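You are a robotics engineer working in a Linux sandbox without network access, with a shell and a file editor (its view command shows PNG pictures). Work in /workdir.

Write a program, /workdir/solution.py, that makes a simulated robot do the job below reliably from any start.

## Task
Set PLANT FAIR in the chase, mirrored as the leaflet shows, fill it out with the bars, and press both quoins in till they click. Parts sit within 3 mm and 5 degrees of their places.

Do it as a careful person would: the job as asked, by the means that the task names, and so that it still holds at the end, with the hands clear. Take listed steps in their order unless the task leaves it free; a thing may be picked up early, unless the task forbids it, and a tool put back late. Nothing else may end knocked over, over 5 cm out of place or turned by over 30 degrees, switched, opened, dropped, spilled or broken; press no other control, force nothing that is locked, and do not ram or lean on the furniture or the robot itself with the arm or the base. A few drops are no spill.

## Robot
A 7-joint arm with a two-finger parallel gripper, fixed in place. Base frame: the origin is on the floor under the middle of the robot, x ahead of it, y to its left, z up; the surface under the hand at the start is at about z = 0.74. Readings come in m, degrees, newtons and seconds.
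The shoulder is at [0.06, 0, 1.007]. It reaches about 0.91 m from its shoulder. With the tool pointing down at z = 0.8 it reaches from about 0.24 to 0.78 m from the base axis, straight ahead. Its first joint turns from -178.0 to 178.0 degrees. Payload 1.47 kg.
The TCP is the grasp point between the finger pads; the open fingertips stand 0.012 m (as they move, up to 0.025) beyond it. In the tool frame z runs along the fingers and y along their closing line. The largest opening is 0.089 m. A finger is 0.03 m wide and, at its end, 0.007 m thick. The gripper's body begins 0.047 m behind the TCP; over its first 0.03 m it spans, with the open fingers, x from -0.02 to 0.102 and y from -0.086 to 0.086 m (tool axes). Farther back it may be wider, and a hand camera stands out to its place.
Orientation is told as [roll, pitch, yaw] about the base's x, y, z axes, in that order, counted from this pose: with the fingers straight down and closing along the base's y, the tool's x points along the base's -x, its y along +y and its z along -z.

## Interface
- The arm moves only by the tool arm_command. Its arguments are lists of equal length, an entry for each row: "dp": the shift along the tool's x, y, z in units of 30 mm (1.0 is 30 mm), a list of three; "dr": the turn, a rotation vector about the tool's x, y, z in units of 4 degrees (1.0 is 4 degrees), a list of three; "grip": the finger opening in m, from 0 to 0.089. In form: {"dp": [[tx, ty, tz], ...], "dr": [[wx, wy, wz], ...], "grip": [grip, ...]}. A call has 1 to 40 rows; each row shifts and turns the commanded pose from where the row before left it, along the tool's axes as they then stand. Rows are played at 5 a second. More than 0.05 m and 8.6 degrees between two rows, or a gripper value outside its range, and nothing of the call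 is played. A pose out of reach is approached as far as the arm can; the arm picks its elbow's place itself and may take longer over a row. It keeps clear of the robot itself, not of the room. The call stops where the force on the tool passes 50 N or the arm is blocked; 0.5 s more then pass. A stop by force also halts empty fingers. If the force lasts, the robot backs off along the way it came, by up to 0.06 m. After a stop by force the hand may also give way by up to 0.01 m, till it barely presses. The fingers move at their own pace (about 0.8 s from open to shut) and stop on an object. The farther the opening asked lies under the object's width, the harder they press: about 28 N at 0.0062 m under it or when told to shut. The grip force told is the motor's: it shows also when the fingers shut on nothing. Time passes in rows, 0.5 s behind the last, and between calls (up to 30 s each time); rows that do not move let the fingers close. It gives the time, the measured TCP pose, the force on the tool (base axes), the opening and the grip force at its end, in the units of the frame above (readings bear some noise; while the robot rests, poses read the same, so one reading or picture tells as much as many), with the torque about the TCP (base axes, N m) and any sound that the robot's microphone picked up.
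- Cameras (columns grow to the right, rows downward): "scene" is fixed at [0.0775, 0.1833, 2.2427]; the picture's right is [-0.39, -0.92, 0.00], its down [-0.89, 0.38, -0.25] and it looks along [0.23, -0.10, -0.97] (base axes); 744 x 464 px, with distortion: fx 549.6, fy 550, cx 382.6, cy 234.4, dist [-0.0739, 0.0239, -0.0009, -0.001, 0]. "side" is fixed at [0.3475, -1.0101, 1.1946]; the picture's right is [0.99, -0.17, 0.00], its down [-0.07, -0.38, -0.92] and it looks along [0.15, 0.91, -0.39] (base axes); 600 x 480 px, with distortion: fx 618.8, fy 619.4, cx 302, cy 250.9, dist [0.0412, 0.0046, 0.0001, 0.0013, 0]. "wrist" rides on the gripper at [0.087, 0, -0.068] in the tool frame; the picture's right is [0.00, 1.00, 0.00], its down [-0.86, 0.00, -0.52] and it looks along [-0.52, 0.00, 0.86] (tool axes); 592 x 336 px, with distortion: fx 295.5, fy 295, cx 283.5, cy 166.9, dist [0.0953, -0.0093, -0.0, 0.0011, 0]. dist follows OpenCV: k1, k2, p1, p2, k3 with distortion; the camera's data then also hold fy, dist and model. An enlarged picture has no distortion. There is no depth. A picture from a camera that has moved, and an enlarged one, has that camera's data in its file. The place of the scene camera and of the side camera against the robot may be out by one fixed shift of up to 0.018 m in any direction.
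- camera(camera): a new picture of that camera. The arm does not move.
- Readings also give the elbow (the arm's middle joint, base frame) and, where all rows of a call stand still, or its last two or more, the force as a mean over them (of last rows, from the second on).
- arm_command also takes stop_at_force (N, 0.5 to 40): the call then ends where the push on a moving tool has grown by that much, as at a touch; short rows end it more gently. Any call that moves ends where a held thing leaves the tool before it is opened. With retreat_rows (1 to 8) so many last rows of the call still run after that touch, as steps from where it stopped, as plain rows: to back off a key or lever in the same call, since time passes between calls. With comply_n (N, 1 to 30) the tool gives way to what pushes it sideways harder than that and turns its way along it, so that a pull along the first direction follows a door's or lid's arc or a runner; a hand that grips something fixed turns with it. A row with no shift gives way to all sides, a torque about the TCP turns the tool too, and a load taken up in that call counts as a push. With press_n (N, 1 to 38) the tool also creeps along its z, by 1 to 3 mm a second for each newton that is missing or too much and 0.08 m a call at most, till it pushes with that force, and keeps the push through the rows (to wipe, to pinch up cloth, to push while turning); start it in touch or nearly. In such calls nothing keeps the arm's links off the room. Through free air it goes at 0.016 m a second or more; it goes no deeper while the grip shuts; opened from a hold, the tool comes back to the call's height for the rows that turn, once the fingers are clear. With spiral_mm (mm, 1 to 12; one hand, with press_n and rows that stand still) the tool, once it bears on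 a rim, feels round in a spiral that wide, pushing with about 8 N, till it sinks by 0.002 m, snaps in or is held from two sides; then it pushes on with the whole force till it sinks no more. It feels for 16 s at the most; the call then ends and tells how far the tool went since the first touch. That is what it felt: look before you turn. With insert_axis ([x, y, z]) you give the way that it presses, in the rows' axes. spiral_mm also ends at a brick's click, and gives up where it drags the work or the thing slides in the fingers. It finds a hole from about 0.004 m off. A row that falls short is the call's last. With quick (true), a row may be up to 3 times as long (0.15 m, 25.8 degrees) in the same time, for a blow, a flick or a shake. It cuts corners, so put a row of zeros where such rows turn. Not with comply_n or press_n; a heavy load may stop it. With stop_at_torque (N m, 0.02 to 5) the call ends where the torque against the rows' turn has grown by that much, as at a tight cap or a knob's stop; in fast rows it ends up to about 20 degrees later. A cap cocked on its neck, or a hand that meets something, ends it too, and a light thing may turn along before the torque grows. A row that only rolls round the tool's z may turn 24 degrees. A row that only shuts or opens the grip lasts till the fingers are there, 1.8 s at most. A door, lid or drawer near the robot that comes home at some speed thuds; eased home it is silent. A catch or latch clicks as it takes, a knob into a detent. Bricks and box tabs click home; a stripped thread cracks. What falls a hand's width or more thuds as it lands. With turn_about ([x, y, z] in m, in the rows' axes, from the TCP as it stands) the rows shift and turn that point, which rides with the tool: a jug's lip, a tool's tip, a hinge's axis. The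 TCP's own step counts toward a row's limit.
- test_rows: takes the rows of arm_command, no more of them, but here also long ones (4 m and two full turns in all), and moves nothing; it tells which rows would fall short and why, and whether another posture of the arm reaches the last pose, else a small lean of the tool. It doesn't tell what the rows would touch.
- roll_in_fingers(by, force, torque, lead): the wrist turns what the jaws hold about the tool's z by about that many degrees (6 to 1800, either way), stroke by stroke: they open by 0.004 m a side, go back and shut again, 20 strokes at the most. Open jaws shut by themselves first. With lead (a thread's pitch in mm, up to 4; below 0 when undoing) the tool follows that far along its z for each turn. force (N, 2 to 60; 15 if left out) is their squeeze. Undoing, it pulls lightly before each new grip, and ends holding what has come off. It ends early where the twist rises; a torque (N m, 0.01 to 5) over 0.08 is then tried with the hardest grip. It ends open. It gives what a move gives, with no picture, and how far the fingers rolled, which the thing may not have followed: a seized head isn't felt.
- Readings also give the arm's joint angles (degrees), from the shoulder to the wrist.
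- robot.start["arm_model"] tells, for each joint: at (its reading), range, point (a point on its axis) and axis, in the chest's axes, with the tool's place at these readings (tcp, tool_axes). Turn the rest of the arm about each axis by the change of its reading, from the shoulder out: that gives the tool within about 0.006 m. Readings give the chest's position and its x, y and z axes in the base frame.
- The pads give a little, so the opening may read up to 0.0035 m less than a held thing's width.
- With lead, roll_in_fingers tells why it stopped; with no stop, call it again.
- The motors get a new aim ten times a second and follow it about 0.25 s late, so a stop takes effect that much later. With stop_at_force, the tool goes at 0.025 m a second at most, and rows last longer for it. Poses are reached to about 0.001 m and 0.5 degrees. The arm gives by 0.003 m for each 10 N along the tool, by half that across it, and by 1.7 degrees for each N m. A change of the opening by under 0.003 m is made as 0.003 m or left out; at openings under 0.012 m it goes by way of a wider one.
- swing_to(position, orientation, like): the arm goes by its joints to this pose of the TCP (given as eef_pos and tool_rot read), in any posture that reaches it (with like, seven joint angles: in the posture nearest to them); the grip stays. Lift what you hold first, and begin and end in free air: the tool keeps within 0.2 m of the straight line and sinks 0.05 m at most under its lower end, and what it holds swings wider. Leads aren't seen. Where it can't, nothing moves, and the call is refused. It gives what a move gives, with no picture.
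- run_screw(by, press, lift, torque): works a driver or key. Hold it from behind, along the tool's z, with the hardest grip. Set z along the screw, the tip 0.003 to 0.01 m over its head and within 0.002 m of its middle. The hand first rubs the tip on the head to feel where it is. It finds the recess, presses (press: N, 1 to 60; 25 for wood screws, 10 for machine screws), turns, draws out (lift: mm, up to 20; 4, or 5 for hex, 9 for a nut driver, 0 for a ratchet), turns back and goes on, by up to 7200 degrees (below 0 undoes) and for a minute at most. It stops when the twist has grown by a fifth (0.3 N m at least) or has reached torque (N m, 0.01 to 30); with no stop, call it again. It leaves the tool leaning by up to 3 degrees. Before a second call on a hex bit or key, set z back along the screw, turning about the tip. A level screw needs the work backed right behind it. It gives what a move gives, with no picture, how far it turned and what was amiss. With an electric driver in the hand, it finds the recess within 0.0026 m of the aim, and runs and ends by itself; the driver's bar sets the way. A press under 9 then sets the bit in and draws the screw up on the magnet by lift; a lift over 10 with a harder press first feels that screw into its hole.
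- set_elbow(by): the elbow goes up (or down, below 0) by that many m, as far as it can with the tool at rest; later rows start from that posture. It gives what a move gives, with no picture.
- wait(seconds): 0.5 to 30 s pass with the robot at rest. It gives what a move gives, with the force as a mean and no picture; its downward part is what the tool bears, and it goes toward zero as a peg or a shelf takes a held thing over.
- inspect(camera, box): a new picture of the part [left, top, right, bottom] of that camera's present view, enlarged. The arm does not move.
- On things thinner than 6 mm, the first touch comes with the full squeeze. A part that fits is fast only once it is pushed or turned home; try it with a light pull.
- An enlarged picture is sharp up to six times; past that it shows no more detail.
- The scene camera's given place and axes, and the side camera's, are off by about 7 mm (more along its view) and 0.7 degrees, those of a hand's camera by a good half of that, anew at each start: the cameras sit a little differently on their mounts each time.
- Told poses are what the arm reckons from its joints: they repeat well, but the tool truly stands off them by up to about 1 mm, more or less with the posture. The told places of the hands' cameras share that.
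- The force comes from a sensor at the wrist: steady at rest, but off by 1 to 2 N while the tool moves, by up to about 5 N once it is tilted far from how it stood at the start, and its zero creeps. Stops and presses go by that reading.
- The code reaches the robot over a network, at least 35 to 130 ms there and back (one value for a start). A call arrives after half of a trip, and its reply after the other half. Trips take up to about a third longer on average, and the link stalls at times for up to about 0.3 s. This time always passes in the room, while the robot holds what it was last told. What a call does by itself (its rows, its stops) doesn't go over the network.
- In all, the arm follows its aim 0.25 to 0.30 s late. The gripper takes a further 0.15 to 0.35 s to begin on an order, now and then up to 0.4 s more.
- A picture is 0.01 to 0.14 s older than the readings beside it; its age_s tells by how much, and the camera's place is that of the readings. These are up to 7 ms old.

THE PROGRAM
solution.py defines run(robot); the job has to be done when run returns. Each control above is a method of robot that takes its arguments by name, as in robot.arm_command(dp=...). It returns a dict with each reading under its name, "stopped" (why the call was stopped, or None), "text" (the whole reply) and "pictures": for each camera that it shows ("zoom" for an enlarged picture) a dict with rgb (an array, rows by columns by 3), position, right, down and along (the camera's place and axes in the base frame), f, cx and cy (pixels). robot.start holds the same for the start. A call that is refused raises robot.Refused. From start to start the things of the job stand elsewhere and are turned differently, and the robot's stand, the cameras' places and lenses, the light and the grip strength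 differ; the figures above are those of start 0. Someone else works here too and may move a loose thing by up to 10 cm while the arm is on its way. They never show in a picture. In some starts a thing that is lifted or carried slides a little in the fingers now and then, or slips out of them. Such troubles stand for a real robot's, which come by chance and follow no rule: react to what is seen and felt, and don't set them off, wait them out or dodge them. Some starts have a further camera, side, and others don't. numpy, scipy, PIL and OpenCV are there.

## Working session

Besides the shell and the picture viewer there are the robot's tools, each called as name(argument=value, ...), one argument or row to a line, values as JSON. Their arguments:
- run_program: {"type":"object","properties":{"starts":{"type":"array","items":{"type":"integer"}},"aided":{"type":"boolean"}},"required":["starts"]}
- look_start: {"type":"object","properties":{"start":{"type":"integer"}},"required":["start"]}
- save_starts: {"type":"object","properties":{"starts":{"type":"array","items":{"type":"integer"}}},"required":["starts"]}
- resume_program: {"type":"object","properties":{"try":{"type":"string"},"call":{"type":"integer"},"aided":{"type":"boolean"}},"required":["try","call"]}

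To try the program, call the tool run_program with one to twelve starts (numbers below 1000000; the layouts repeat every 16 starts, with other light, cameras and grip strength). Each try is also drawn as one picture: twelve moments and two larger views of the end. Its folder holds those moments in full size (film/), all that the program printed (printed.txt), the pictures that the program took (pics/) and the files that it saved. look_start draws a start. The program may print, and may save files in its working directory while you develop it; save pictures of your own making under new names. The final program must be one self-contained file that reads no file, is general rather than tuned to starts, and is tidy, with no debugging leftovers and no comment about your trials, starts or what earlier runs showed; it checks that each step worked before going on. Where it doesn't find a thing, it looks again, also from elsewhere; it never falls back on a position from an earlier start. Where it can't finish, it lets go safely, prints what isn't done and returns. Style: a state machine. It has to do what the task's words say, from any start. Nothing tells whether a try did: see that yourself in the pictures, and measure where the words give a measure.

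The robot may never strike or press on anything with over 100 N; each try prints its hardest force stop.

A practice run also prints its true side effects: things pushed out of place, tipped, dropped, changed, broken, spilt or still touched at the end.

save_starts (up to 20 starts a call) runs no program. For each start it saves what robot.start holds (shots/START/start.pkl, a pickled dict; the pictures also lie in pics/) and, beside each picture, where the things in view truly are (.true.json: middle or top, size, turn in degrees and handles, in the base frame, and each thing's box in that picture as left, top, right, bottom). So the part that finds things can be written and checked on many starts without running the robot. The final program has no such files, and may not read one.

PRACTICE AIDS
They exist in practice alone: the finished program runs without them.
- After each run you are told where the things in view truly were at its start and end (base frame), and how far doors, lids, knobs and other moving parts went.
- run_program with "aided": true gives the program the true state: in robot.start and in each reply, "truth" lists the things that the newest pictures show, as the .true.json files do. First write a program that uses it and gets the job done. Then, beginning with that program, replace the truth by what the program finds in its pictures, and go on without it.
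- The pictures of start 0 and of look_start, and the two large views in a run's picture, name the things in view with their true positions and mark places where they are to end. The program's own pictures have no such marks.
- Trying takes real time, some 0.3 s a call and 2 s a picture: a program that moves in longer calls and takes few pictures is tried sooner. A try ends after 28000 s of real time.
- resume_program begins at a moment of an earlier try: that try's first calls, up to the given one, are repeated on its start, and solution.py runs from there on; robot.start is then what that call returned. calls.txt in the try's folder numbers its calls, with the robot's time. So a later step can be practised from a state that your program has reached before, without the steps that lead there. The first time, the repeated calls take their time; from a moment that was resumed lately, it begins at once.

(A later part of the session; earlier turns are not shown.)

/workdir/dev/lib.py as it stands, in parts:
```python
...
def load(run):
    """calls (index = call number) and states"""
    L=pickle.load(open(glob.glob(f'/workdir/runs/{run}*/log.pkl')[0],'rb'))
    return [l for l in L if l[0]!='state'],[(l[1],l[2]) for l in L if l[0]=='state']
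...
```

```bash
cd /workdir && cat src/f_job.py
```

```text
# ------------------------------------------------------------------------------------ the job

TABLE = 740.0           # roughly; the fingers feel for the true height
RETRIES = ((0, 0), (-0.8, -0.8), (0.8, 0.8), (-0.8, 0.8), (0.8, -0.8), (-1.6, -1.6), (1.6, 1.6))
LOOK = 310.0            # from the camera to a part that it looks at


class Job:
    """The state machine: each state does one step, checks it, and returns the next state."""

    def __init__(self, robot):
        self.arm = Arm(robot)
        self.slots = forme()
        self.table, self.grey, self.chase, self.fixtures = TABLE, None, None, None
        self.parts = []         # what lies about
        self.leads = []         # where the wanted part may be
        self.reference = None   # views of the chase from when all in it was last in order
        self.slot = self.part = self.located = self.grasp = self.planner = None
        self.held = self.gripped = None     # the held part's pose in the tool's frame, and how it looked when gripped
        self.surveys = self.setbacks = 0

    def run(self, state):
        while state:
            trace(self, state)
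            try:
                state = state()
            except (Setback, self.arm.robot.Refused) as trouble:
                print('Setback:', trouble)
                say('SETBACK', trouble)
                self.setbacks += 1
                state = None if state == self.finish else self.recover if self.setbacks < 40 else self.finish
        missing = [slot.name for slot in self.slots if not slot.done()]
        print('Not done: ' + ', '.join(missing) if missing else 'The forme is set and both quoins have clicked.')

    def known(self):
        return self.parts + [slot.part for slot in self.slots if slot.part]

    def heights(self, without=None):
        return relief(self.fixtures, [part for part in self.known() if part is not without], self.table)

    # -- looking

    def over(self, point, height=430, roll=0, twist=0):
        """The pose from which the camera looks down at this point, as steeply as the arm's reach allows."""
        radius, bearing = to_polar(frame(point))[:2]
        slant = np.arctan2(np.clip(radius, 300, 830) - np.clip(radius, 420, 690), height)
        turned = flat(0, 0, 0, bearing + twist) @ frame(turn=(roll, 0, 0)) @ hand((0, 0, 0), 0, SIGHT + np.degrees(slant))
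        return viewpoint(around_shoulder(np.clip(radius, 300, 830), bearing, self.table), turned, height / np.cos(slant))

    def views_from(self, poses):
        views = []
        for pose in poses:
            go = self.arm.swing if views else self.arm.travel
            go(pose)
            views.append(self.arm.look())
        return views

    def both_sides(self, point, height=340, twist=0):
        return self.views_from([self.over(point, height, roll, twist) for roll in (-18, 18)])

    def chase_views(self):
        return self.both_sides(apply(self.chase, (-15, 0, 0)), 430, yaw_of(self.chase) - to_polar(self.chase)[1])

    def view_from(self, pose, box=FAR_BOX):
        self.arm.move(pose, rest=2)
        return self.arm.look(box)

    def survey(self):
        """Views of the whole table, each time from a little elsewhere."""
        shift = (0, 9, -9)[self.surveys % 3]
        self.surveys += 1
        stations = ((360, 0), (360, 42), (590, 50), (800, 42), (800, 14), (590, 17), (590, -17), (800, -14), (800, -42),
                    (590, -50), (360, -42))
        return self.views_from([self.over(around_shoulder(radius, bearing + shift, 0)) for radius, bearing in stations])

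    def take_stock(self, views):
        survey = Survey(views, self.table, self.grey)
        parts = survey.find_parts(self.chase)
        self.fixtures, oddments = survey.fixtures(self.chase, parts)
        self.parts, self.leads = parts + oddments, [self.chase[:3, 3]] + [thing.middle() for thing in oddments]
        say('stock', len(self.parts), ''.join(sorted(p.shape.name[:1] for p in parts)), [(o.middle()[:2], o.shape.size[:2]) for o in oddments])

    def seek(self, point):
        """The state that looks for the wanted part near this point."""
        self.parts = [part for part in self.parts if part is not self.part]
        self.leads = [point]
        return self.relocate

    def found(self, part):
        """The state that deals with a part that has just been seen."""
        self.parts = [other for other in self.parts if not part.covers(other.pose[None, :3, 3] + 5 * UP, 0)[0]] + [part]
        self.located = part
        return self.choose

    def look_at_held(self):
        """Measures how far the part has slid in the fingers; tells whether it was seen there."""
        arm = self.arm
        views, expected = [arm.look(HELD_BOX)], arm.pose @ self.held
        across = np.abs(self.held[1, :3]) > 0.7
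        fits = [fit_edges(views, self.gripped, expected, spread) for spread in (
            (0.3, 0.3, 0.3, 0, 0, 0), (0.3, 0.3, 4, 0, 0, 0), np.r_[np.where(across, 0.3, 4), np.where(across, 4, 0)])]
        pose, score = fits[np.argmax([score - doubt for (_, score), doubt in zip(fits, (0, 0.08, 0.2))])]
        say('  held', np.array([f[1] for f in fits]), (inverse(expected) @ pose)[:3, 3], turn_of(inverse(expected) @ pose), arm.width)
        self.held = inverse(arm.pose) @ pose
        return score > 0.45

    # -- states

    def begin(self):
        self.arm.swing(self.over(around_shoulder(420, 0, TABLE)))
        return self.find_chase

    def find_chase(self):
        self.views = self.survey()
        survey = Survey(self.views, self.table)
        self.grey, self.chase = survey.grey, survey.find_chase()
        if self.chase is not None:
            return self.calibrate
        return self.find_chase if self.surveys < 3 else self.finish

    def calibrate(self):
        """Measures the chase and the camera's seat on the hand, by touch and from several sides."""
        arm, middle, yaw = self.arm, self.chase[:3, 3], yaw_of(self.chase)
        far, near = [], []
        for aside, twist, tilt, distance in ((-130, 0, 28, 420), (130, 0, 28, 420), (-20, 90, 0, 320), (20, -90, 0, 320)):
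            arm.swing(viewpoint(apply(self.chase, (0, aside, 0)), hand(middle, yaw + twist, tilt), distance))
            far.append(arm.look(HELD_BOX))
        arm.opening = 0.0
        arm.move(on_floor(hand(middle, yaw - 90), 0, middle[2] + 35))
        touched = not arm.feel(raised(arm.pose, -28)) or not arm.feel(raised(arm.pose, -20), 3, 0.8)
        middle = np.append(middle[:2], arm.pose[2, 3] - fingertips(0))
        arm.move(raised(arm.pose, 40))
        for twist in (-90, 0, 90):
            near.append(self.view_from(on_floor(hand(middle + 15 * heading(yaw + twist), yaw + twist), 0, middle[2] + 40),
                                       HELD_BOX))
        arm.opening = OPEN
        chase = flat(*middle, yaw)
        for views, spread in ((far, (7, 7, 5, 0.5, 0.5, 2)), (far + near, (1, 1, 0.7, 0.2, 0.2, 0.3))):
            found = resect(views, chase, spread)
            if not (touched and found):
                return self.find_chase if self.surveys < 3 else self.finish
            arm.mount, chase = found
            for view in far + near + self.views:
                view.pose = view.told @ arm.mount
        self.chase, self.table = chase, middle[2] - BED_HIGH
        self.take_stock(self.views)
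        return self.check

    def search(self):
        """Looks over the whole table again."""
        self.slot.tries.append('search')
        self.take_stock(self.survey())
        return self.choose

    def relocate(self):
        """Finds out how the wanted part lies, after it has fallen, been put aside or been moved."""
        slot, near = self.slot, np.append(self.leads.pop()[:2], self.table)
        colour, known = SHAPES[slot.name].colour, self.known() + [Part(CHASE, self.chase)]

        def look(views, references):
            cues = []
            for view, earlier in zip(views, references):
                new = additions(view, known, colour, self.grey)
                cues.append(likelihood(view, new | changes(view, earlier, self.chase) if earlier else new, colour, self.grey))
            return locate(views, cues, slot.name, near, self.heights())
        by_chase = np.all(np.abs(apply(inverse(self.chase), near)[:2]) < (110, 140))
        part = (by_chase and look(self.chase_views(), self.reference)
                or look(self.both_sides(near, twist=(0, 40, -40)[(self.surveys - 1) % 3]), (None, None)))
        if not part:
            return self.relocate if self.leads else self.search
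        say('  located', part.shape.upright, (inverse(self.chase) @ part.pose)[:3, 3], yaw_of(part.pose), part.lean())
        if slot.holds(part, self.chase):
            slot.part = part
            return self.check
        return self.found(part)

    def choose(self):
        """Takes the next place to be filled, a part for it and what to do with that."""
        self.slot = slot = next((slot for slot in self.slots if not slot.done()), None)
        located, self.located = self.located, None
        if slot is None or len(slot.tries) >= 24 or slot.tries.count('search') >= 6:
            return self.finish
        if slot.part:
            slot.tries.append('lock')
            return self.lock
        for part in sorted((part for part in self.parts if part.shape.name == slot.name),
                           key=lambda part: (part is not located, part.distance(SHOULDER))):
            self.part, self.planner = part, Planner(self.heights(part), self.table, slot, self.chase)
            self.grasp = self.planner.plan(part)
            if self.grasp:
                say(slot.name, self.grasp.purpose, to_polar(self.grasp.pose()), self.grasp.opening, self.grasp.hold[2, 3] - fingertips(self.grasp.width))
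                slot.tries.append(self.grasp.purpose)
                return self.reach if part is located else self.approach
            say('NO GRASP', slot.name)
        return self.relocate if self.leads and not located else self.search

    def approach(self):
        """Looks at the part from over its grasp."""
        arm, part = self.arm, self.part
        pose = viewpoint(part.middle(), self.grasp.pose(), LOOK)
        arm.opening = OPEN
        view, = self.views_from([pose if reachable(pose, 15) else self.over(part.middle(), LOOK)])
        shapes = [part.shape] if part.shape.name in GLYPHS else RESTING[part.shape.name]
        seen = identify(view, shapes, part.pose, (1.5, 1.5, 0, 0, 0, 1.5), self.grey)
        say('  seen', agreement([view], seen.shape, seen.pose), (inverse(part.pose) @ seen.pose)[:3, 3], part.turn_to(seen.pose))
        if agreement([view], seen.shape, seen.pose) < 0.55 or seen.shape is not part.shape or abs(part.turn_to(seen.pose)) > 10:
            return self.seek(part.middle())
        self.slot.tries.pop()
        return self.found(Part(part.shape, seen.pose))

    def reach(self):
        """Takes the hand to its grasp."""
        arm, grasp = self.arm, self.grasp
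        pose = grasp.pose()
        arm.opening = grasp.opening
        if np.linalg.norm(turn_of(inverse(arm.pose) @ pose)) > 15:
            arm.travel(drawn_back(pose))
        else:
            arm.move(drawn_back(pose), rest=2)
        if grasp.width == 0:
            return self.drag
        if not arm.feel(pose, rest=2):
            arm.move(arm.pose @ frame((0, 0, fingertips(grasp.opening) - fingertips(grasp.width) - 1)), rest=2)
            say('  EARLY', (inverse(pose) @ arm.pose)[:3, 3])
            if np.linalg.norm(arm.pose[:3, 3] - pose[:3, 3]) > 6:
                print(f'The fingers met something on the way to the {self.slot.name}.')
                arm.move(drawn_back(arm.pose), pace=15)
                return self.search
        return self.pick

    def drag(self):
        """Presses the fingertips on the part and slides it along."""
        arm, grasp = self.arm, self.grasp
        if not arm.feel(raised(grasp.pose(), -12), 2, 3):
            arm.play([], rest=6, press_n=4.5)
            free = arm.feel(raised(grasp.end, arm.aim[2, 3] - grasp.end[2, 3]), 8, 3, rest=1)
            say('  dragged', free, (inverse(grasp.end) @ arm.pose)[:3, 3], arm.reply['force'])
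        point = (arm.pose @ inverse(grasp.hold))[:3, 3]
        arm.move(drawn_back(arm.pose), pace=15)
        arm.opening = OPEN
        return self.seek(point)

    def pick(self):
        """Shuts the fingers and checks what they hold."""
        arm, grasp, shape = self.arm, self.grasp, self.part.shape
        arm.grip(0)
        say('  grip', arm.width, grasp.width, (inverse(grasp.pose()) @ arm.pose)[:3, 3], arm.reply['force'])
        if not -5 < arm.width - grasp.width < 3:
            raise Setback(f'the fingers missed the {shape.name}')
        held = inverse(grasp.hold if grasp.shut is None else grasp.shut)
        if grasp.purpose == 'set':
            expected = flat(*(arm.pose @ held)[:2, 3], self.part.pose[2, 3], yaw_of(arm.pose @ held))
            view, across = arm.look(HELD_BOX), np.abs(held[1, :2]) > 0.7
            seen, score = fit_edges([view], shape, expected, (*np.where(across, 0.3, 1.5), 0, 0, 0, 0))
            say('  gripped', score, agreement([view], shape, seen), (inverse(expected) @ seen)[:3, 3])
            if agreement([view], shape, seen) > 0.55:
                held, self.gripped = inverse(arm.pose) @ seen, as_seen(view, shape, seen)
            else:
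                grasp.purpose = 'fetch'
        self.held = held
        self.parts.remove(self.part)
        return {'set': self.carry, 'fetch': self.set_aside, 'turn': self.turn_over}[grasp.purpose]

    def bring(self, goal):
        """Carries the held part to over this pose, turning it well away from the leaflet."""
        arm = self.arm
        ends = [raised(pose, self.table + CARRY - Part(self.part.shape, pose @ self.held).bottom()) for pose in (arm.pose, goal)]
        inner = [from_polar(np.clip(polar[0], *INNER), *polar[1:]) for polar in map(to_polar, ends)]
        arm.move(ends[0], pace=15)
        arm.move(*inner, ends[1], pace=30, rest=2)
        self.check_grip()

    def holding(self):
        return self.held is not None and self.arm.width > self.grasp.width - 5

    def check_grip(self):
        if not self.holding():
            raise Setback(f'the {self.slot.name} is no longer in the fingers')

    def let_go(self, extra):
        """Opens the fingers and draws them back; returns where the part was."""
        arm = self.arm
        point, self.held = (arm.pose @ self.held)[:3, 3], None
        arm.grip(arm.width + extra)
        arm.move(drawn_back(arm.pose), pace=15)
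        arm.opening = OPEN
        return point

    def set_aside(self):
        """Puts the held part on a free spot within easy reach."""
        arm = self.arm
        for _ in range(2):
            spot = self.planner.spot(arm.pose, self.part.shape, self.held, arm.width)
            if spot is None:
                return self.finish
            self.bring(spot)
            if arm.feel(raised(spot, 4), 3):
                arm.feel(raised(spot, 0.3), 3, 1)
            say('  aside', to_polar(spot), (arm.pose @ self.held)[:3, 3], turn_of(arm.pose @ self.held))
            if arm.pose[2, 3] < spot[2, 3] + 9:
                break
            paint(self.planner.heights, Part(self.part.shape, spot @ self.held).footprint(20), TYPE_HIGH)
        return self.seek(self.let_go(14))

    def turn_over(self):
        """Rolls the held part over till it falls onto its next side when it is let go."""
        arm, grasp = self.arm, self.grasp
        if np.linalg.norm(grasp.start[:3, 3] - arm.pose[:3, 3]) > 10:
            self.bring(grasp.start)
        arm.move(raised(grasp.start, 25), raised(grasp.end, 25), raised(grasp.end, 10), pace=15)
        self.check_grip()
        arm.feel(grasp.end, 2, 1.5)
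        return self.seek(self.let_go(12))

    def goal(self, offset, foot):
        """The TCP's pose that holds the part this far beside its goal and this high over the bed."""
        return self.chase @ flat(*np.add(offset, self.slot.pack), foot) @ self.slot.place @ inverse(self.held)

    def carry(self):
        """Brings the part over its place and looks how it sits in the fingers."""
        self.bring(self.goal(self.slot.entry, 0))
        return self.insert if self.look_at_held() else self.set_aside

    def insert(self):
        """Lets the part down, trying a little to each side if it catches, and lets go of it."""
        arm, slot = self.arm, self.slot
        level = self.goal(slot.entry, 0)
        foot = max(0.4, (on_floor(level, arm.width, self.chase[2, 3] + slot.floor) - level)[2, 3])
        sill = max(foot, slot.sill)
        for shift in RETRIES:
            entry = np.add(slot.entry, shift)
            arm.move(self.goal(entry, 26), rest=2)
            free = arm.feel(self.goal(entry, sill), 3, 2.5, rest=2)
            at = inverse(self.chase) @ arm.pose @ self.held
            say('  down', free, foot, at[:3, 3] - slot.place[:3, 3], turn_of(inverse(slot.place) @ at), arm.reply['force'])
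            if at[2, 3] < max(sill + 1.5, 8):
                break
        else:
            return self.set_aside
        if slot.entry != slot.drop:
            arm.feel(self.goal(slot.drop, sill), 5, 1, rest=2)
        if sill > foot:
            arm.feel(self.goal(slot.drop, foot), 3, 1, rest=2)
        at = inverse(self.chase) @ arm.pose @ self.held
        say('  at', at[:3, 3] - slot.place[:3, 3], turn_of(inverse(slot.place) @ at), arm.reply['force'], bool(arm.reply['stopped']))
        self.let_go(5)
        slot.part = Part(self.part.shape, self.chase @ flat(*slot.pack) @ slot.place)
        return self.push if any(slot.drop) else self.check

    def push(self):
        """Pushes the part home with the sides of both fingers."""
        arm, slot = self.arm, self.slot
        length = np.linalg.norm(slot.drop)
        shape, direction = slot.part.shape, -np.append(slot.drop, 0) / length
        back = abs(shape.size @ (direction @ slot.place[:3, :3])) / 2 + FINGER_WIDE / 2
        yaw = yaw_of(self.chase) + angle_of(direction)
        arm.opening = 45.0

        def behind(gap, height):
            point = slot.part.pose[:3, 3] - (back + gap) * heading(yaw)
            return on_floor(hand(point, yaw), arm.opening, point[2] + height)
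        arm.move(behind(length + 5, 35), rest=3)
        if arm.feel(behind(length + 5, 3)):
            free = arm.feel(behind(3, 3), 5, 3) and arm.feel(behind(0, 3), 4, 0.7, rest=2)
            say('  push', free, (inverse(self.chase) @ arm.pose)[:3, 3] - (inverse(self.chase) @ behind(0, 3))[:3, 3], arm.reply['force'])
        away = frame(-3 * heading(yaw)) @ arm.pose
        arm.move(away, raised(away, 35), pace=15)
        arm.opening = OPEN
        return self.check

    def check(self):
        """Looks whether all that has been set sits in its place."""
        views = self.chase_views()
        for slot in self.slots:
            if slot.part is None:
                continue
            part, tops = slot.part, slot.part.shape.from_above()
            level, score = fit_edges(views, tops, part.pose, leeway(tops, 1, 1.5, level=True))
            free, better = fit_edges(views, tops, level, leeway(tops, 2, 3, level=False))
            part.pose = free if better > score + 0.1 else level
            off = inverse(self.chase) @ part.pose
            if slot is self.slot or better > score + 0.05 or np.linalg.norm(off[:2, 3] - slot.place[:2, 3]) > 1.8 or agreement(views, tops, part.pose) < 0.7: say('  check', slot.name, score, better, agreement(views, tops, part.pose), off[:3, 3] - slot.place[:3, 3], wrap(yaw_of(off) - yaw_of(slot.place), 180), (inverse(level) @ free)[2, 3], Part(tops, free).lean())
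            seen = agreement(views, tops, part.pose)
            if seen < 0.55 or not slot.holds(part, self.chase):
                say('MISPLACED', slot.name)
                self.slot, self.part, slot.part, slot.locked = slot, part, None, False
                slot.tries.append('check')
                if len(slot.tries) >= 24:
                    return self.finish
                return self.found(part) if seen > 0.75 and part.pose is level else self.seek(part.middle())
        self.reference = views
        return self.choose

    def lock(self):
        """Presses the quoin down, harder each time, till it clicks."""
        arm, slot = self.arm, self.slot
        bed = self.chase[2, 3]
        arm.opening = 0.0
        arm.travel(on_floor(hand(slot.part.middle(), yaw_of(self.chase @ slot.place)), 0, bed + 36))
        arm.feel(raised(arm.pose, -22), 3, 1.5)
        say('  touch', arm.pose[2, 3] - fingertips(0) - bed, arm.reply['force'])
        for force in (16, 28, 38):
            arm.play([], rest=10, press_n=force)
            say('  press', arm.pose[2, 3] - fingertips(0) - bed, arm.reply['force'], arm.reply.get('heard'))
            if arm.reply.get('heard'):
                break
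        slot.locked = bool(arm.reply.get('heard')) or arm.pose[2, 3] - fingertips(0) < bed + QUOIN_HIGH + 0.5
        arm.move(raised(arm.pose, 40), pace=15)
        arm.opening = OPEN
        return self.check

    def recover(self):
        """Gets the hand free after a setback and finds out how things stand."""
        arm = self.arm
        arm.grip(arm.opening)
        if self.holding():
            return self.set_aside
        lost, self.held = self.held, None
        point = (arm.pose @ lost)[:3, 3] if lost is not None else self.part and self.part.middle()
        if arm.opening == 0 and self.grasp:
            arm.grip(self.grasp.opening)
        arm.play(way(arm.pose, drawn_back(arm.pose), 15))
        arm.opening = OPEN
        if self.reference is None:
            return self.find_chase
        return self.check if self.slot is None or self.slot.part else self.seek(point) if self.part else self.search

    def finish(self):
        """Sets down what is still held and takes the hand away."""
        arm = self.arm
        if self.holding():
            arm.feel(raised(arm.pose, -CARRY - 20), 3)
            self.let_go(10)
        arm.opening = OPEN
        arm.travel(self.over(around_shoulder(420, 0, 0)))


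def run(robot):
    job = Job(robot)
    job.run(job.begin)
```

```bash
cd /workdir && cat src/z_dev.py build.sh && cat dev/lib.py && cat dev/exp.py && ls dev runs
```

```text
# ---- development only
import pickle
INJECT=0
DEBUG=[]; LOG=[]; LINES=[]
np.set_printoptions(precision=2,suppress=True,linewidth=200,legacy='1.25' if np.__version__[0]=='2' else False)
class Rec:
    def __init__(s,r): s.r=r; s.start=r.start; s.Refused=r.Refused; s.n=0; s.t=0; s.w=0; s.state=s.dropped=s.slot=None; s.rng=np.random.default_rng(int(r.start['pictures']['wrist']['rgb'].sum()) if 'pictures' in r.start and 'wrist' in r.start['pictures'] else 0); LOG.append(('start',{},{k:v for k,v in r.start.items() if k!='pictures'}))
    def __getattr__(s,n):
        def f(**k):
            if n=='arm_command' and INJECT and s.state=='carry' and 'stop_at_force' not in k and len(k['dp'])>6 and max(k['grip'])==0 and s.rng.random()<INJECT*(0.25 if s.dropped==s.slot else 1):
                left=np.cumsum([30*np.linalg.norm(d) for d in k['dp']][::-1])[::-1]; i=int(np.argmax(left<=s.rng.uniform(0,190))); s.dropped=s.slot
                k=dict(dp=k['dp'][:i+2],dr=k['dr'][:i+2],grip=([0]*max(i-1,0)+[min(0.089,s.w+0.008)]*9)[:len(k['dp'][:i+2])])
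                LOG.append((n,k,s.r.arm_command(**k))); s.n+=1; say('INJECT',left[i])
                k=dict(dp=[[0,0,-0.6]],dr=[[0,0,0]],grip=[0.089]); LOG.append((n,k,s.r.arm_command(**k))); s.n+=1
                k=dict(dp=[[0,0,0]]*5,dr=[[0,0,0]]*5,grip=[0]*5); r=dict(s.r.arm_command(**k),stopped='the held thing left the tool')
            else: r=getattr(s.r,n)(**k)
            s.n+=1; s.t=r.get('time',s.t); s.w=r.get('gripper_width',s.w); LOG.append((n,k,r))
            if r.get('stopped') and 'changed by as much' not in r['stopped'] and 'left the tool' not in r['stopped']: say('   !!',r['stopped'])
            for key in r:
                if 'reach' in key or 'sound' in key or 'heard' in key or 'microphone' in key: say('   !!',key,r[key])
            return r
        return f
def say(*a):
    LINES.append(' '.join(str(round(float(x),2)) if isinstance(x,(float,np.floating)) else str(x) for x in a))
def trace(job,state):
    r=job.arm.robot; r.state=state.__name__; r.slot=job.slot and id(job.slot)
    LOG.append(('state',state.__name__,dict(call=r.n,slot=job.slot and job.slot.name,done=[s.part and s.part.pose for s in job.slots],chase=job.chase,mount=job.arm.mount,held=job.held,grey=job.grey,table=job.table,leads=list(job.leads),fixtures=job.fixtures.astype('float16')[::2,::2] if state.__name__=='check' and job.reference is None else None,parts=[(p.shape.name,p.shape.upright,p.pose) for p in job.parts],grasp=job.grasp and (job.grasp.purpose,job.grasp.part.shape.name,job.grasp.part.shape.upright,job.grasp.part.pose,job.grasp.hold))))
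    if state.__name__ in ('choose','search','recover','finish','relocate'): say('#',state.__name__,'call',r.n,'t',r.t)
    if r.n>2500: raise RuntimeError('too long')
_run=run
def run(robot):
    import traceback
    try: _run(Rec(robot))
    except Exception: say(traceback.format_exc()); print(traceback.format_exc()[-600:])
    finally:
        pickle.dump(LOG,open('log.pkl','wb')); open('trace.txt','w').write('\n'.join(LINES)+'\n')
#!/bin/sh
cd /workdir && cat src/[a-z]_*.py > solution.py && python3 -c "import ast;ast.parse(open('solution.py').read())" && wc -l solution.py
import glob,pickle,sys,time
sys.path.insert(0,'/workdir/dev')
from util import grid,truth
for f in sorted(glob.glob('/workdir/src/[a-y]_*.py')): exec(compile(open(f).read(),f,'exec'),globals())
np.set_printoptions(precision=2,suppress=True,linewidth=200)
def draw(view,items,s=2):
    im=cv2.resize(view.rgb.astype('uint8'),None,fx=s,fy=s,interpolation=cv2.INTER_CUBIC)
    for shape,pose in items:
        for u in view.project(apply(pose,facing(view,shape,pose)[:,0])):
            cv2.circle(im,tuple((((u+.5)*s-.5)*16).astype(int)),10,(255,0,255),-1,cv2.LINE_AA,4)
    return im
def survey(s):
    L=pickle.load(open(f'/workdir/runs/008_start{s}/log.pkl','rb')); x=pickle.load(open(f'/workdir/dev/cal{s}.pkl','rb'))
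    return [View(l['pic'],frame(x[:3],x[3:6])) for l in L], flat(x[6],x[7],748.1,x[8])
DEBUG=[]
def say(*a): pass
def load(run):
    """calls (index = call number) and states"""
    L=pickle.load(open(glob.glob(f'/workdir/runs/{run}*/log.pkl')[0],'rb'))
    return [l for l in L if l[0]!='state'],[(l[1],l[2]) for l in L if l[0]=='state']
def state_at(S,n): return [s for _,s in S if s['call']<n][-1]
def vw(C,S,n): return View(C[n][2]['pictures']['zoom'],state_at(S,n)['mount'])
def pose_of(r):
    p=frame(1000*np.array(r['eef_pos'])); p[:3,:3]=Rotation.from_euler('xyz',r['tool_rot'],degrees=True).as_matrix()*(-1,1,-1); return p
def show(C,a,b):
    for n in range(a,b):
        k,args,r=C[n]
        if k=='inspect': print(n,'pic'); continue
        print(n,len(args.get('dp',[])),args.get('stop_at_force',''),r['time'],np.array(r['eef_pos'])*1000,r['tool_rot'],'F',r['force'],'M',r['moment'],'w',r['gripper_width'],r['finger_force'],(r['stopped'] or '')[:40])
def surveys(run):
    """each survey of a run: (first call, views, state after)"""
    C,S=load(run); out=[]
    for k,(name,st) in enumerate(S[:-1]):
        if name in('find_chase','search'):
            after=[s for _,s in S[k+1:] if s['chase'] is not None and not np.allclose(s['mount'],np.eye(4))][0]
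            out.append((st['call'],[View(C[n][2]['pictures']['zoom'],after['mount']) for n in range(st['call']+1,S[k+1][1]['call']+1) if C[n][0]=='inspect'],after))
    return out
def shape_of(name,up): return [sh for sh in RESTING[name] if str(sh.upright)==str(up)][0]
def case(path):
    c=pickle.load(open(path,'rb')); views=[View(p,c['mount']) for p in c['views']]
    refs=[View(p,c['mount']) for p in c['refs']] if c['refs'] else (None,None)
    known=[Part(shape_of(n,u),p) for n,u,p in c['known']]+[Part(CHASE,c['chase'])]
    colour=SHAPES[c['name']].colour; cues=[]
    for view,earlier in zip(views,refs):
        new=additions(view,known,colour,c['grey'])
        cues.append(likelihood(view,new|changes(view,earlier,c['chase']) if earlier else new,colour,c['grey']))
    c['ground']=np.kron(c['fix'].astype(np.float32),np.ones((2,2),np.float32)); c['knownparts']=known
    return c,views,cues
"""exp.py RUN CALL FILE: writes solution.py that restores the job at CALL and runs FILE's experiment(job)"""
exec(open('/workdir/dev/lib.py').read())
import os
C,S=load(sys.argv[1]); call=int(sys.argv[2]); st=[s for _,s in S if s['call']<=call][-1]
L=lambda a: 'None' if a is None else f'np.array({np.array(a).tolist()})'
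tail=f'''
def _run(robot):
    job=Job(robot); job.chase={L(st['chase'])}; job.arm.mount={L(st['mount'])}
    job.grey={L(st['grey'])}; job.table={float(st['table'])}
    for slot,d in zip(job.slots,[{','.join(L(p) for p in st['done'])}]):
        if d is not None: slot.part=Part(SHAPES[slot.name],d)
    experiment(job)
'''+open(sys.argv[3]).read()
os.system('/workdir/build.sh'); open('/workdir/solution.py','a').write(tail)
dev:
X1.pkl
arm0.py
ba1.py
ba2.py
blocks.pkl
cal0.pkl
cal1.pkl
cal2.pkl
cal3.pkl
cal4.pkl
cal5.pkl
cal6.pkl
cal7.pkl
cases
cases.py
ed.py
exp.py
exp1.py
glyph.py
held.pkl
heldview.py
kin.py
lib.py
m2.py
meas.py
res_new.pkl
res_old.pkl
resume.py
t1.py
t2.py
t20.py
t21.py
t22.py
t23.py
t24.py
t25.py
t26.py
t27.py
util.py
world0.pkl
world1.pkl
world2.pkl
world3.pkl
world4.pkl
world5.pkl
world6.pkl
world7.pkl
x_drag.py
x_roll.py
x_roll2.py

runs:
002_start1
003_start1
004_start1
005_start1
006_start1
007_start1
008_start0
008_start1
008_start2
008_start3
008_start4
008_start5
008_start6
008_start7
009_start1
010_start1
011_start1
012_start1
013_start1
014_start1
015_start1
016_start1
017_start1
018_start16
018_start18
018_start19
018_start20
019_start20
020_start21
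020_start22
020_start23
020_start24
021_start16
022_start16
023_start16
```

```bash
cd /workdir && cat dev/util.py | head -60; cat dev/t2.py; ls shots/0 shots/0/pics; python3 -c "
import json;d=json.load(open('shots/0/pics/000_scene.true.json'));print(json.dumps(d)[:2500])"
```

```text
import pickle,cv2,numpy as np
def grid(I,n,s=1,name='v/a.png',rgb=True,labels=None):
    h,w=I[0].shape[:2]; h=int(h*s); w=int(w*s)
    I=[cv2.resize(np.ascontiguousarray(i if i.ndim==3 else np.dstack([i]*3)),(w,h),interpolation=cv2.INTER_AREA if s<1 else cv2.INTER_CUBIC) for i in I]
    if labels:
        for i,l in zip(I,labels): cv2.putText(i,str(l),(3,13),0,0.45,(255,255,0),1)
    while len(I)%n: I.append(I[0]*0)
    G=np.vstack([np.hstack(I[k:k+n]) for k in range(0,len(I),n)])
    cv2.imwrite('/workdir/'+name,G[:,:,::-1] if rgb else G)
def project(pic,P):
    A=np.array([pic['right'],pic['down'],pic['along']])
    c=(np.asarray(P)-pic['position'])@A.T
    x=c[...,0]/c[...,2]; y=c[...,1]/c[...,2]
    if 'dist' in pic:
        k1,k2,p1,p2,k3=pic['dist']; r2=x*x+y*y; s=1+k1*r2+k2*r2**2+k3*r2**3
        x,y=x*s+2*p1*x*y+p2*(r2+2*x*x),y*s+p1*(r2+2*y*y)+2*p2*x*y
    return np.stack([pic['f']*x+pic['cx'],pic.get('fy',pic['f'])*y+pic['cy']],-1)
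def rect(pic,c,z,half,res):
    """top view: up=+x, left=+y"""
    hx,hy=half
    X,Y=np.meshgrid(c[0]-np.arange(-hx,hx,res),c[1]-np.arange(-hy,hy,res),indexing='ij')
    uv=project(pic,np.stack([X,Y,X*0+z],-1)).astype('float32')
    return cv2.remap(pic['rgb'],uv[...,0],uv[...,1],cv2.INTER_LINEAR)
import json
def truth(i):
    T={}
    for c in ['scene','wrist','side']:
        j=json.load(open(f'/workdir/shots/{i}/pics/000_{c}.true.json'))
        for k,v in j.items():
            if isinstance(v,list):
                for e in v: T[(e['name'],tuple(e['centre']))]=e
    return list(T.values())
exec(open('/workdir/dev/lib.py').read())
want=sorted(list('TNALPRIAFE')+['flower']*2+[n for n in SHAPES if n not in GLYPHS])
import collections
for s in map(int,sys.argv[1:]):
    V,ch=survey(s); DEBUG.clear(); t=time.time()
    V=[v for v in V if v.focal>400]
    sv=Survey(V,740)
    orig=sv.settle; rec=[]
    def st(shape,pose,spread):
        r=orig(shape,pose,spread)
        if shape.name not in GLYPHS: rec.append((shape.name,shape.upright is None,round(float(r[0]),2),pose[:2,3].round().tolist()))
        return r
    sv.settle=st
    P=sv.find_parts(ch)
    got=collections.Counter(p.shape.name for p in P); w=collections.Counter(want)
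    print(s,len(V),len(P),min(d[1] for d in DEBUG),round(min(d[1]-d[2] for d in DEBUG),2),'missing',list(w-got),'extra',list(got-w))
    if w-got:
        print(rec); grid([sv.rgb.astype('uint8')[::-1,::-1]],1,0.7,name=f'v/m{s}.png')
shots/0:
pics
start.pkl

shots/0/pics:
000_scene.json
000_scene.png
000_scene.true.json
000_side.json
000_side.png
000_side.true.json
000_wrist.json
000_wrist.png
000_wrist.true.json
{"time_s": 0.0, "things": [{"name": "long metal bar", "centre": [0.545, -0.35, 0.749], "size": [0.184, 0.025, 0.017], "yaw": -1.0, "tilt": 0, "foot_top_z": [0.74, 0.757], "box": [464, 125, 498, 184]}, {"name": "short metal bar", "centre": [0.587, -0.246, 0.749], "size": [0.114, 0.025, 0.017], "yaw": 172.0, "tilt": 0, "foot_top_z": [0.74, 0.757], "box": [433, 136, 453, 174]}, {"name": "red reglet", "centre": [0.62, -0.501, 0.749], "size": [0.142, 0.013, 0.017], "yaw": 144.0, "tilt": 0, "foot_top_z": [0.74, 0.757], "box": [508, 93, 521, 138]}, {"name": "short wooden bar", "centre": [0.414, -0.071, 0.749], "size": [0.114, 0.017, 0.017], "yaw": 154.0, "tilt": 0, "foot_top_z": [0.74, 0.757], "box": [408, 209, 417, 249]}, {"name": "long wooden bar", "centre": [0.527, -0.405, 0.749], "size": [0.142, 0.017, 0.017], "yaw": -172.0, "tilt": 0, "foot_top_z": [0.74, 0.757], "box": [484, 132, 516, 174]}, {"name": "wood type t block", "centre": [0.535, 0.392, 0.752], "size": [0.027, 0.042, 0.023], "yaw": -163.0, "tilt": 0, "foot_top_z": [0.74, 0.763], "box": [234, 244, 253, 262]}, {"name": "wood type n block", "centre": [0.576, 0.177, 0.752], "size": [0.031, 0.042, 0.023], "yaw": 23.0, "tilt": 0, "foot_top_z": [0.74, 0.763], "box": [301, 202, 320, 221]}, {"name": "wood type a block", "centre": [0.813, 0.383, 0.752], "size": [0.033, 0.042, 0.023], "yaw": 9.0, "tilt": 0, "foot_top_z":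 [0.74, 0.763], "box": [207, 157, 225, 175]}, {"name": "wood type l block", "centre": [0.332, 0.356, 0.752], "size": [0.023, 0.042, 0.023], "yaw": 100.0, "tilt": 0, "foot_top_z": [0.74, 0.763], "box": [274, 306, 289, 324]}, {"name": "wood type p block", "centre": [0.734, 0.501, 0.752], "size": [0.028, 0.042, 0.023], "yaw": -91.0, "tilt": 0, "foot_top_z": [0.74, 0.763], "box": [178, 196, 193, 214]}, {"name": "flower ornament", "centre": [0.763, -0.101, 0.752], "size": [0.021, 0.042, 0.023], "yaw": -131.0, "tilt": 0, "foot_top_z": [0.74, 0.763], "box": [369, 113, 380, 130]}, {"name": "wood type r block", "centre": [0.361, 0.163, 0.752], "size": [0.029, 0.042, 0.023], "yaw": 140.0, "tilt": 0, "foot_top_z": [0.74, 0.763], "box": [334, 271, 352, 286]}, {"name": "wood type i block", "centre": [0.622, 0.303, 0.752], "size": [0.014, 0.042, 0.023], "yaw": -169.0, "tilt": 0, "foot_top_z": [0.74, 0.763], "box": [256, 207, 271, 220]}, {"name": "wood type a block", "centre": [0.368, 0.032, 0.752], "size": [0.033, 0.042, 0.023], "yaw": 54.0, "tilt": 0, "foot_top_z": [0.74, 0.763], "box": [378, 248, 393, 266
```

```bash
cd /workdir && cat dev/ed.py; cat dev/x_drag.py; cat dev/x_roll2.py; cat runs/018_start16/trace.txt | head -70
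```

```text
def sub(path,old,new,count=1):
    path='/workdir/src/'+path
    s=open(path).read(); assert old in s,(path,old); open(path,'w').write(s.replace(old,new,count))
def between(path,a,b,new):
    path='/workdir/src/'+path
    s=open(path).read(); i=s.index(a); j=s.index(b,i) if b else len(s); open(path,'w').write(s[:i]+new+s[j:])
def tr(job,*words):
    r=job.arm.robot.camera(camera='scene')
    for t in r.get('truth',[]):
        if any(w in str(t.get('name')) for w in words): say('   truth',{k:v for k,v in t.items() if k not in('box','handles')})
def drag(job,point,yaw,top,shift,turn,force,opening=0):
    arm=job.arm; arm.opening=opening
    start=on_floor(hand(point,yaw),opening,top+12)
    arm.travel(start)
    arm.feel(raised(arm.pose,-22),2,1.5)
    say('touch',arm.pose[2,3]-fingertips(opening)-top,arm.reply['force'])
    a=arm.aim; b=frame(np.append(shift,0))@a@flat(0,0,0,-turn)
    ok=arm.play([a]*3+way(a,b,3,eased=False),rest=1,press_n=force)
    say('drag',ok,arm.pose[:3,3]-a[:3,3],arm.reply['force'],arm.reply['stopped'],arm.reply['time'])
    arm.aim=arm.pose
    arm.move(raised(arm.pose,40),pace=15)
    arm.travel(job.over(around_shoulder(420,60,0)))
def experiment(job):
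    arm=job.arm
    r=arm.robot.camera(camera='scene')
    for t in r['truth']: say(t)
    bed=job.chase[2,3]
    P=job.slots[6].part
    drag(job,P.middle(),yaw_of(job.chase)+90,bed+23.3,(-20,0),0,3); tr(job,' P')
    drag(job,P.middle()+(-20,0,0),yaw_of(job.chase)+90,bed+23.3,(-20,10),30,6); tr(job,' P')
    L=job.slots[5].part
    drag(job,L.middle(),yaw_of(job.chase)+90,bed+23.3,(-25,0),0,10); tr(job,' L')
    drag(job,np.array([527.25,-404.4,0]),7+90,job.table+16.8,(0,25),20,4,45); tr(job,'wood')
    drag(job,np.array([507.99,303.64,0]),-53+90,job.table+23.3,(-20,0),0,4); tr(job,' F')
    # roll clearance
    arm.opening=17
    for roll in (38,45,52,58):
        pose=flat(430,-230,0,-30)@frame(turn=(0,-roll,0))@hand((0,0,0),90)
        low=on_floor(pose,17,job.table+3+6.6*np.sin(np.radians(roll)))
        arm.travel(raised(low,70)) if roll==38 else arm.move(raised(low,70),rest=2)
        free=arm.feel(low,2,3,rest=1)
        say('roll',roll,free,arm.pose[2,3]-low[2,3],arm.reply['force'],arm.reply['moment'],arm.reply['elbow'] if 'elbow' in arm.reply else '')
        arm.robot.camera(camera='side') if 'side' in arm.robot.start.get('pictures',{}) else None
        arm.move(raised(arm.pose,70))
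def tr(job,word):
    r=job.arm.robot.camera(camera='scene')
    t=[t for t in r['truth'] if word in t['name']][0]
    say('   truth',t['centre'],t['yaw'],t['tilt'],t['foot_top_z'])
    return t
def roll(job,word,wide,high,phi,depth,sweep,dz=0,extra=3.5):
    arm=job.arm
    t=tr(job,word); c=1000*np.array(t['centre'])
    up=(1000*t['foot_top_z'][1]-740)
    width,h=(wide,high) if abs(up-high)<abs(up-wide) else (high,wide)
    P=flat(*c[:2],job.table,t['yaw']); b=to_polar(P)[1]
    sign=1 if P[:3,1]@heading(b)<0 else -1
    side=min((0,180),key=lambda s:abs(to_polar(P@hand((0,0,0),s))[3]))
    s0=h-depth
    if h>14: phi=50
    hold=on_floor(hand((0,0,0),side),width,s0+dz)
    edge=np.array((0,sign*width/2,0))
    end=P@frame(edge)@frame(turn=(-sign*phi,0,0))@frame(-edge)@hold
    arm.opening=width+12
    arm.travel(drawn_back(P@hold)); arm.feel(P@hold,rest=2); arm.grip(0); say('grip',arm.width,width)
    arm.move(raised(arm.pose,25),raised(end,25),raised(end,8),pace=15)
    free=arm.feel(raised(end,-1),2,1.5)
    say('down',free,arm.pose[2,3]-end[2,3],arm.reply['force'],arm.width)
    arm.grip(arm.width+extra); say('open',arm.width,arm.reply['force'])
def ledge(job,phi,tips,extra,end_y):
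    arm=job.arm
    t=tr(job,'reglet'); c=1000*np.array(t['centre']); width=16.8
    P=flat(*c[:2],1000*t['foot_top_z'][0]+0.4,t['yaw'])
    side=min((0,180),key=lambda s:abs(to_polar(P@hand((0,0,0),s))[3]))
    hold=on_floor(hand(36*heading(side),side),width,tips)
    rest=job.chase@flat(-HEAD-WALL/2+3,end_y*(SIDE+WALL-15),WALL_HIGH,90*end_y-side)
    sense=1 if rest[0,1]<0 else -1
    end=rest@frame(turn=(-sense*phi,0,0))@frame((0,-sense*width/2,0))@hold
    arm.opening=width+12
    arm.travel(drawn_back(P@hold)); arm.feel(P@hold,rest=2); arm.grip(0); say('grip',arm.width,width)
    arm.move(raised(arm.pose,50),raised(end,45),raised(end,10),pace=25,rest=2)
    free=arm.feel(raised(end,-3),2,1.5)
    say('down',free,arm.pose[2,3]-end[2,3],arm.reply['force'],arm.width,arm.reply['elbow'])
    arm.grip(arm.width+extra); say('open',arm.width,arm.reply['force'])
    arm.move(drawn_back(arm.pose),pace=10)
    arm.travel(job.over(around_shoulder(420,60,0)))
    t=tr(job,'reglet'); say('RESULT',t['tilt'],phi,tips,extra)
def experiment(job):
    arm=job.arm
    for opening,rolls in ((17,(64,72,80)),(35,(64,72)),(55,(56,64))):
        arm.opening=opening
        for roll_ in rolls:
            pose=flat(620,-190,0,-20)@frame(turn=(0,-roll_,0))@hand((0,0,0),90)
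            low=on_floor(pose,opening,job.table+3+6.6*np.sin(np.radians(roll_)))
            arm.travel(raised(low,100)) if roll_==64 and opening==17 else arm.move(raised(low,100),rest=2)
            free=arm.feel(low,2,3,rest=1)
            F,M=np.array(arm.reply['force']),np.array(arm.reply['moment'])
            say('roll',opening,roll_,free,'tcp over table',arm.pose[2,3]-job.table,arm.pose[2,3]-low[2,3],F,M)
            if not free:
                arm.play([],rest=6,press_n=1) if False else arm.play([raised(arm.aim,-2)],rest=3)
                F2,M2=np.array(arm.reply['force'])-F,np.array(arm.reply['moment'])-M
                say('    lever',F2,M2,1000*np.cross(F2,M2)/(F2@F2))
            arm.move(raised(arm.pose,100))
    roll(job,'reglet',12.6,16.8,50,5.5,12)
    ledge(job,65,3,10,-1)
  resect 0.83
  resect 0.84
  resect 0.92
  resect 0.9
cal [ 0.58  4.62  1.05 -0.13  0.01  0.11] [605.93  -9.88 748.5 ] -0.3 0.23
  resect 0.83
  resect 0.83
  resect 0.92
  resect 0.9
  resect 0.92
  resect 0.84
  resect 0.92
cal [ 0.83  5.35  1.49 -0.01 -0.02  0.05] [605.87  -9.83 748.5 ] -0.2 0.21
stock 19 ['A', 'A', 'E', 'F', 'I', 'L', 'N', 'P', 'R', 'T', 'flower', 'flower', 'long meta', 'long quoi', 'long wood', 'reglet', 'short met', 'short quo', 'short woo']
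# choose call 43 t 55.3 q [-28.1, 30.2, 31.9, 108.3, -21.4, 47.1, -74.9]
long metal bar set [611.78 -34.94 768.51  34.15   0.     0.  ] 36.6
  seen 0.98 [-0.14 -0.19  0.  ] 0.01
  grip 24.7 24.6 [ 0.35  0.32 -0.19] [-0.6, -0.1, 1.0]
  gripped 0.75 0.96 [-0.65 -0.04  0.  ]
  chase [(0.81, array([-0.22,  0.2 ]), -0.04)]
  held 0.82 0.81 0.94 [-0.12 -0.29  0.18] [-0.  0. -0.] 24.7
  held 0.82 0.83 0.9 [ 0.59 -0.28  0.05] [-0.   -0.49  0.  ] 24.7
  down True 0.4 [-18.13  -0.29   0.9 ] [ 0. -0. -0.] [0.2, -0.6, -1.0]
  at [-18.13  -0.29   0.9 ] [ 0. -0. -0.] [0.2, -0.6, -1.0] False
  push True [-0.62 -0.27  0.8 ] [-0.8, -0.3, 0.4]
  check 0.98 0.99 [-0.23 -0.14  0.  ] 0.05
# choose call 65 t 103.9 q [-5.0, 32.0, 6.1, 70.1, -3.5, 77.9, 1.1]
short metal bar set [581.25 -24.93 768.51  16.99   0.     0.  ] 36.6
  seen 0.91 [ 0.41 -0.51  0.  ] -0.06
  grip 24.7 24.6 [ 0.04 -0.15 -0.29] [0.4, -0.5, 0.2]
  gripped 0.6 0.65 [-0.25 -0.27  0.  ]
  chase [(0.64, array([-0.59,  0.05]), 0.1)]
  held 0.81 0.83 0.95 [0.3  0.1  0.09] [ 0.   -0.31  0.  ] 24.7
  held 0.81 0.84 0.95 [0.34 0.11 0.23] [-0.   -0.35  0.  ] 24.7
  down False 0.4 [  0.53 -19.23  16.6 ] [-0.1  0.2 -0.2] [0.3, -0.4, -0.5]
  down True 0.4 [ -0.32 -19.38   0.4 ] [ 0.2 -0.3  0.3] [0.6, -0.6, -0.6]
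  at [ -0.32 -19.38   0.4 ] [ 0.2 -0.3  0.3] [0.6, -0.6, -0.6] False
  push True [-0.45 -0.32  0.2 ] [0.8, -3.0, 0.7]
  check 0.98 0.99 [-0.48 -0.4   0.  ] -0.04
# choose call 89 t 145.8 q [-13.1, 14.4, 26.1, 97.3, -6.6, 69.7, -75.2]
T set [613.51  39.72 776.39 -23.16   0.     0.  ] 53.6
  seen 0.96 [0.14 0.03 0.  ] 0.81
  grip 42.2 41.6 [ 0.64 -0.05 -0.01] [0.4, -0.5, 0.1]
  gripped 0.67 0.9 [ 0.13 -0.48  0.  ]
  chase [(0.69, array([-0.2 ,  0.39]), -0.01)]
  held 0.65 0.7 0.86 [ 0.16 -0.07 -0.74] [ 1.54 -0.    0.  ] 42.2
  held 0.65 0.7 0.86 [ 0.17 -0.02 -0.77] [ 1.62 -0.    0.  ] 42.2
  down True 6.11 [-2.19 -2.04  6.49] [-0.2  0.2 -0.1] [0.6, -0.4, -0.1]
  at [-0.61 -0.05  6.11] [ 0.1 -0.1 -0. ] [-1.9, -0.2, 0.2] False
  check 0.9 0.97 [-1.26 -0.68  0.  ] -2.24
# choose call 107 t 175.9 q [0.6, 19.9, 7.5, 87.7, -2.6, 72.7, -81.3]
N set [545.61  18.99 776.39   3.95   0.     0.  ] 47.6
  seen 0.97 [-0.11 -0.6   0.  ] -0.08
  grip 42.2 41.6 [ 0.33  0.7  -0.51] [0.4, -0.2, 0.0]
  gripped 0.76 0.9 [0.06 0.28 0.  ]
  chase [(0.72, array([-0.26,  0.08]), -0.06)]
  held 0.74 0.75 0.87 [-0.11 -0.06 -0.29] [ 0.43  0.   -0.  ] 42.2
  held 0.74 0.74 0.87 [-0.11 -0.1  -0.34] [ 0.42 -0.   -0.  ] 42.2
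  down True 5.61 [-1.99 -1.68  5.31] [0.3 0.1 0.3] [0.5, 0.0, -0.3]
  at [-0.22 -1.5   5.2 ] [-0.2  0.  -0.1] [-2.0, -1.0, -0.5] False
  check 0.91 0.98 [-0.46 -1.11  0.  ] -0.21
# choose call 125 t 204.4 q [-5.0, 19.1, 11.1, 88.9, -4.2, 72.1, -82.9]
A set [310.57   6.   776.39  48.2    0.     0.  ] 53.6
  seen 0.96 [-0.06  0.55  0.  ] -0.02
  grip 42.2 41.6 [-0.23  0.54 -0.41] [0.7, -0.4, -0.1]
  gripped 0.69 0.82 [ 0.   -0.62  0.  ]
  chase [(0.77, array([-0.05,  0.36]), 0.09)]
  held 0.75 0.76 0.88 [ 0.1   0.73 -0.08] [0.11 0.   0.  ] 42.2
  held 0.75 0.76 0.88 [ 0.09  0.75 -0.08] [0.17 0.   0.  ] 42.2
  down True 5.64 [-1.87 -2.59  4.8 ] [ 0.2 -0.1  0.2] [0.4, -0.5, -0.1]
```

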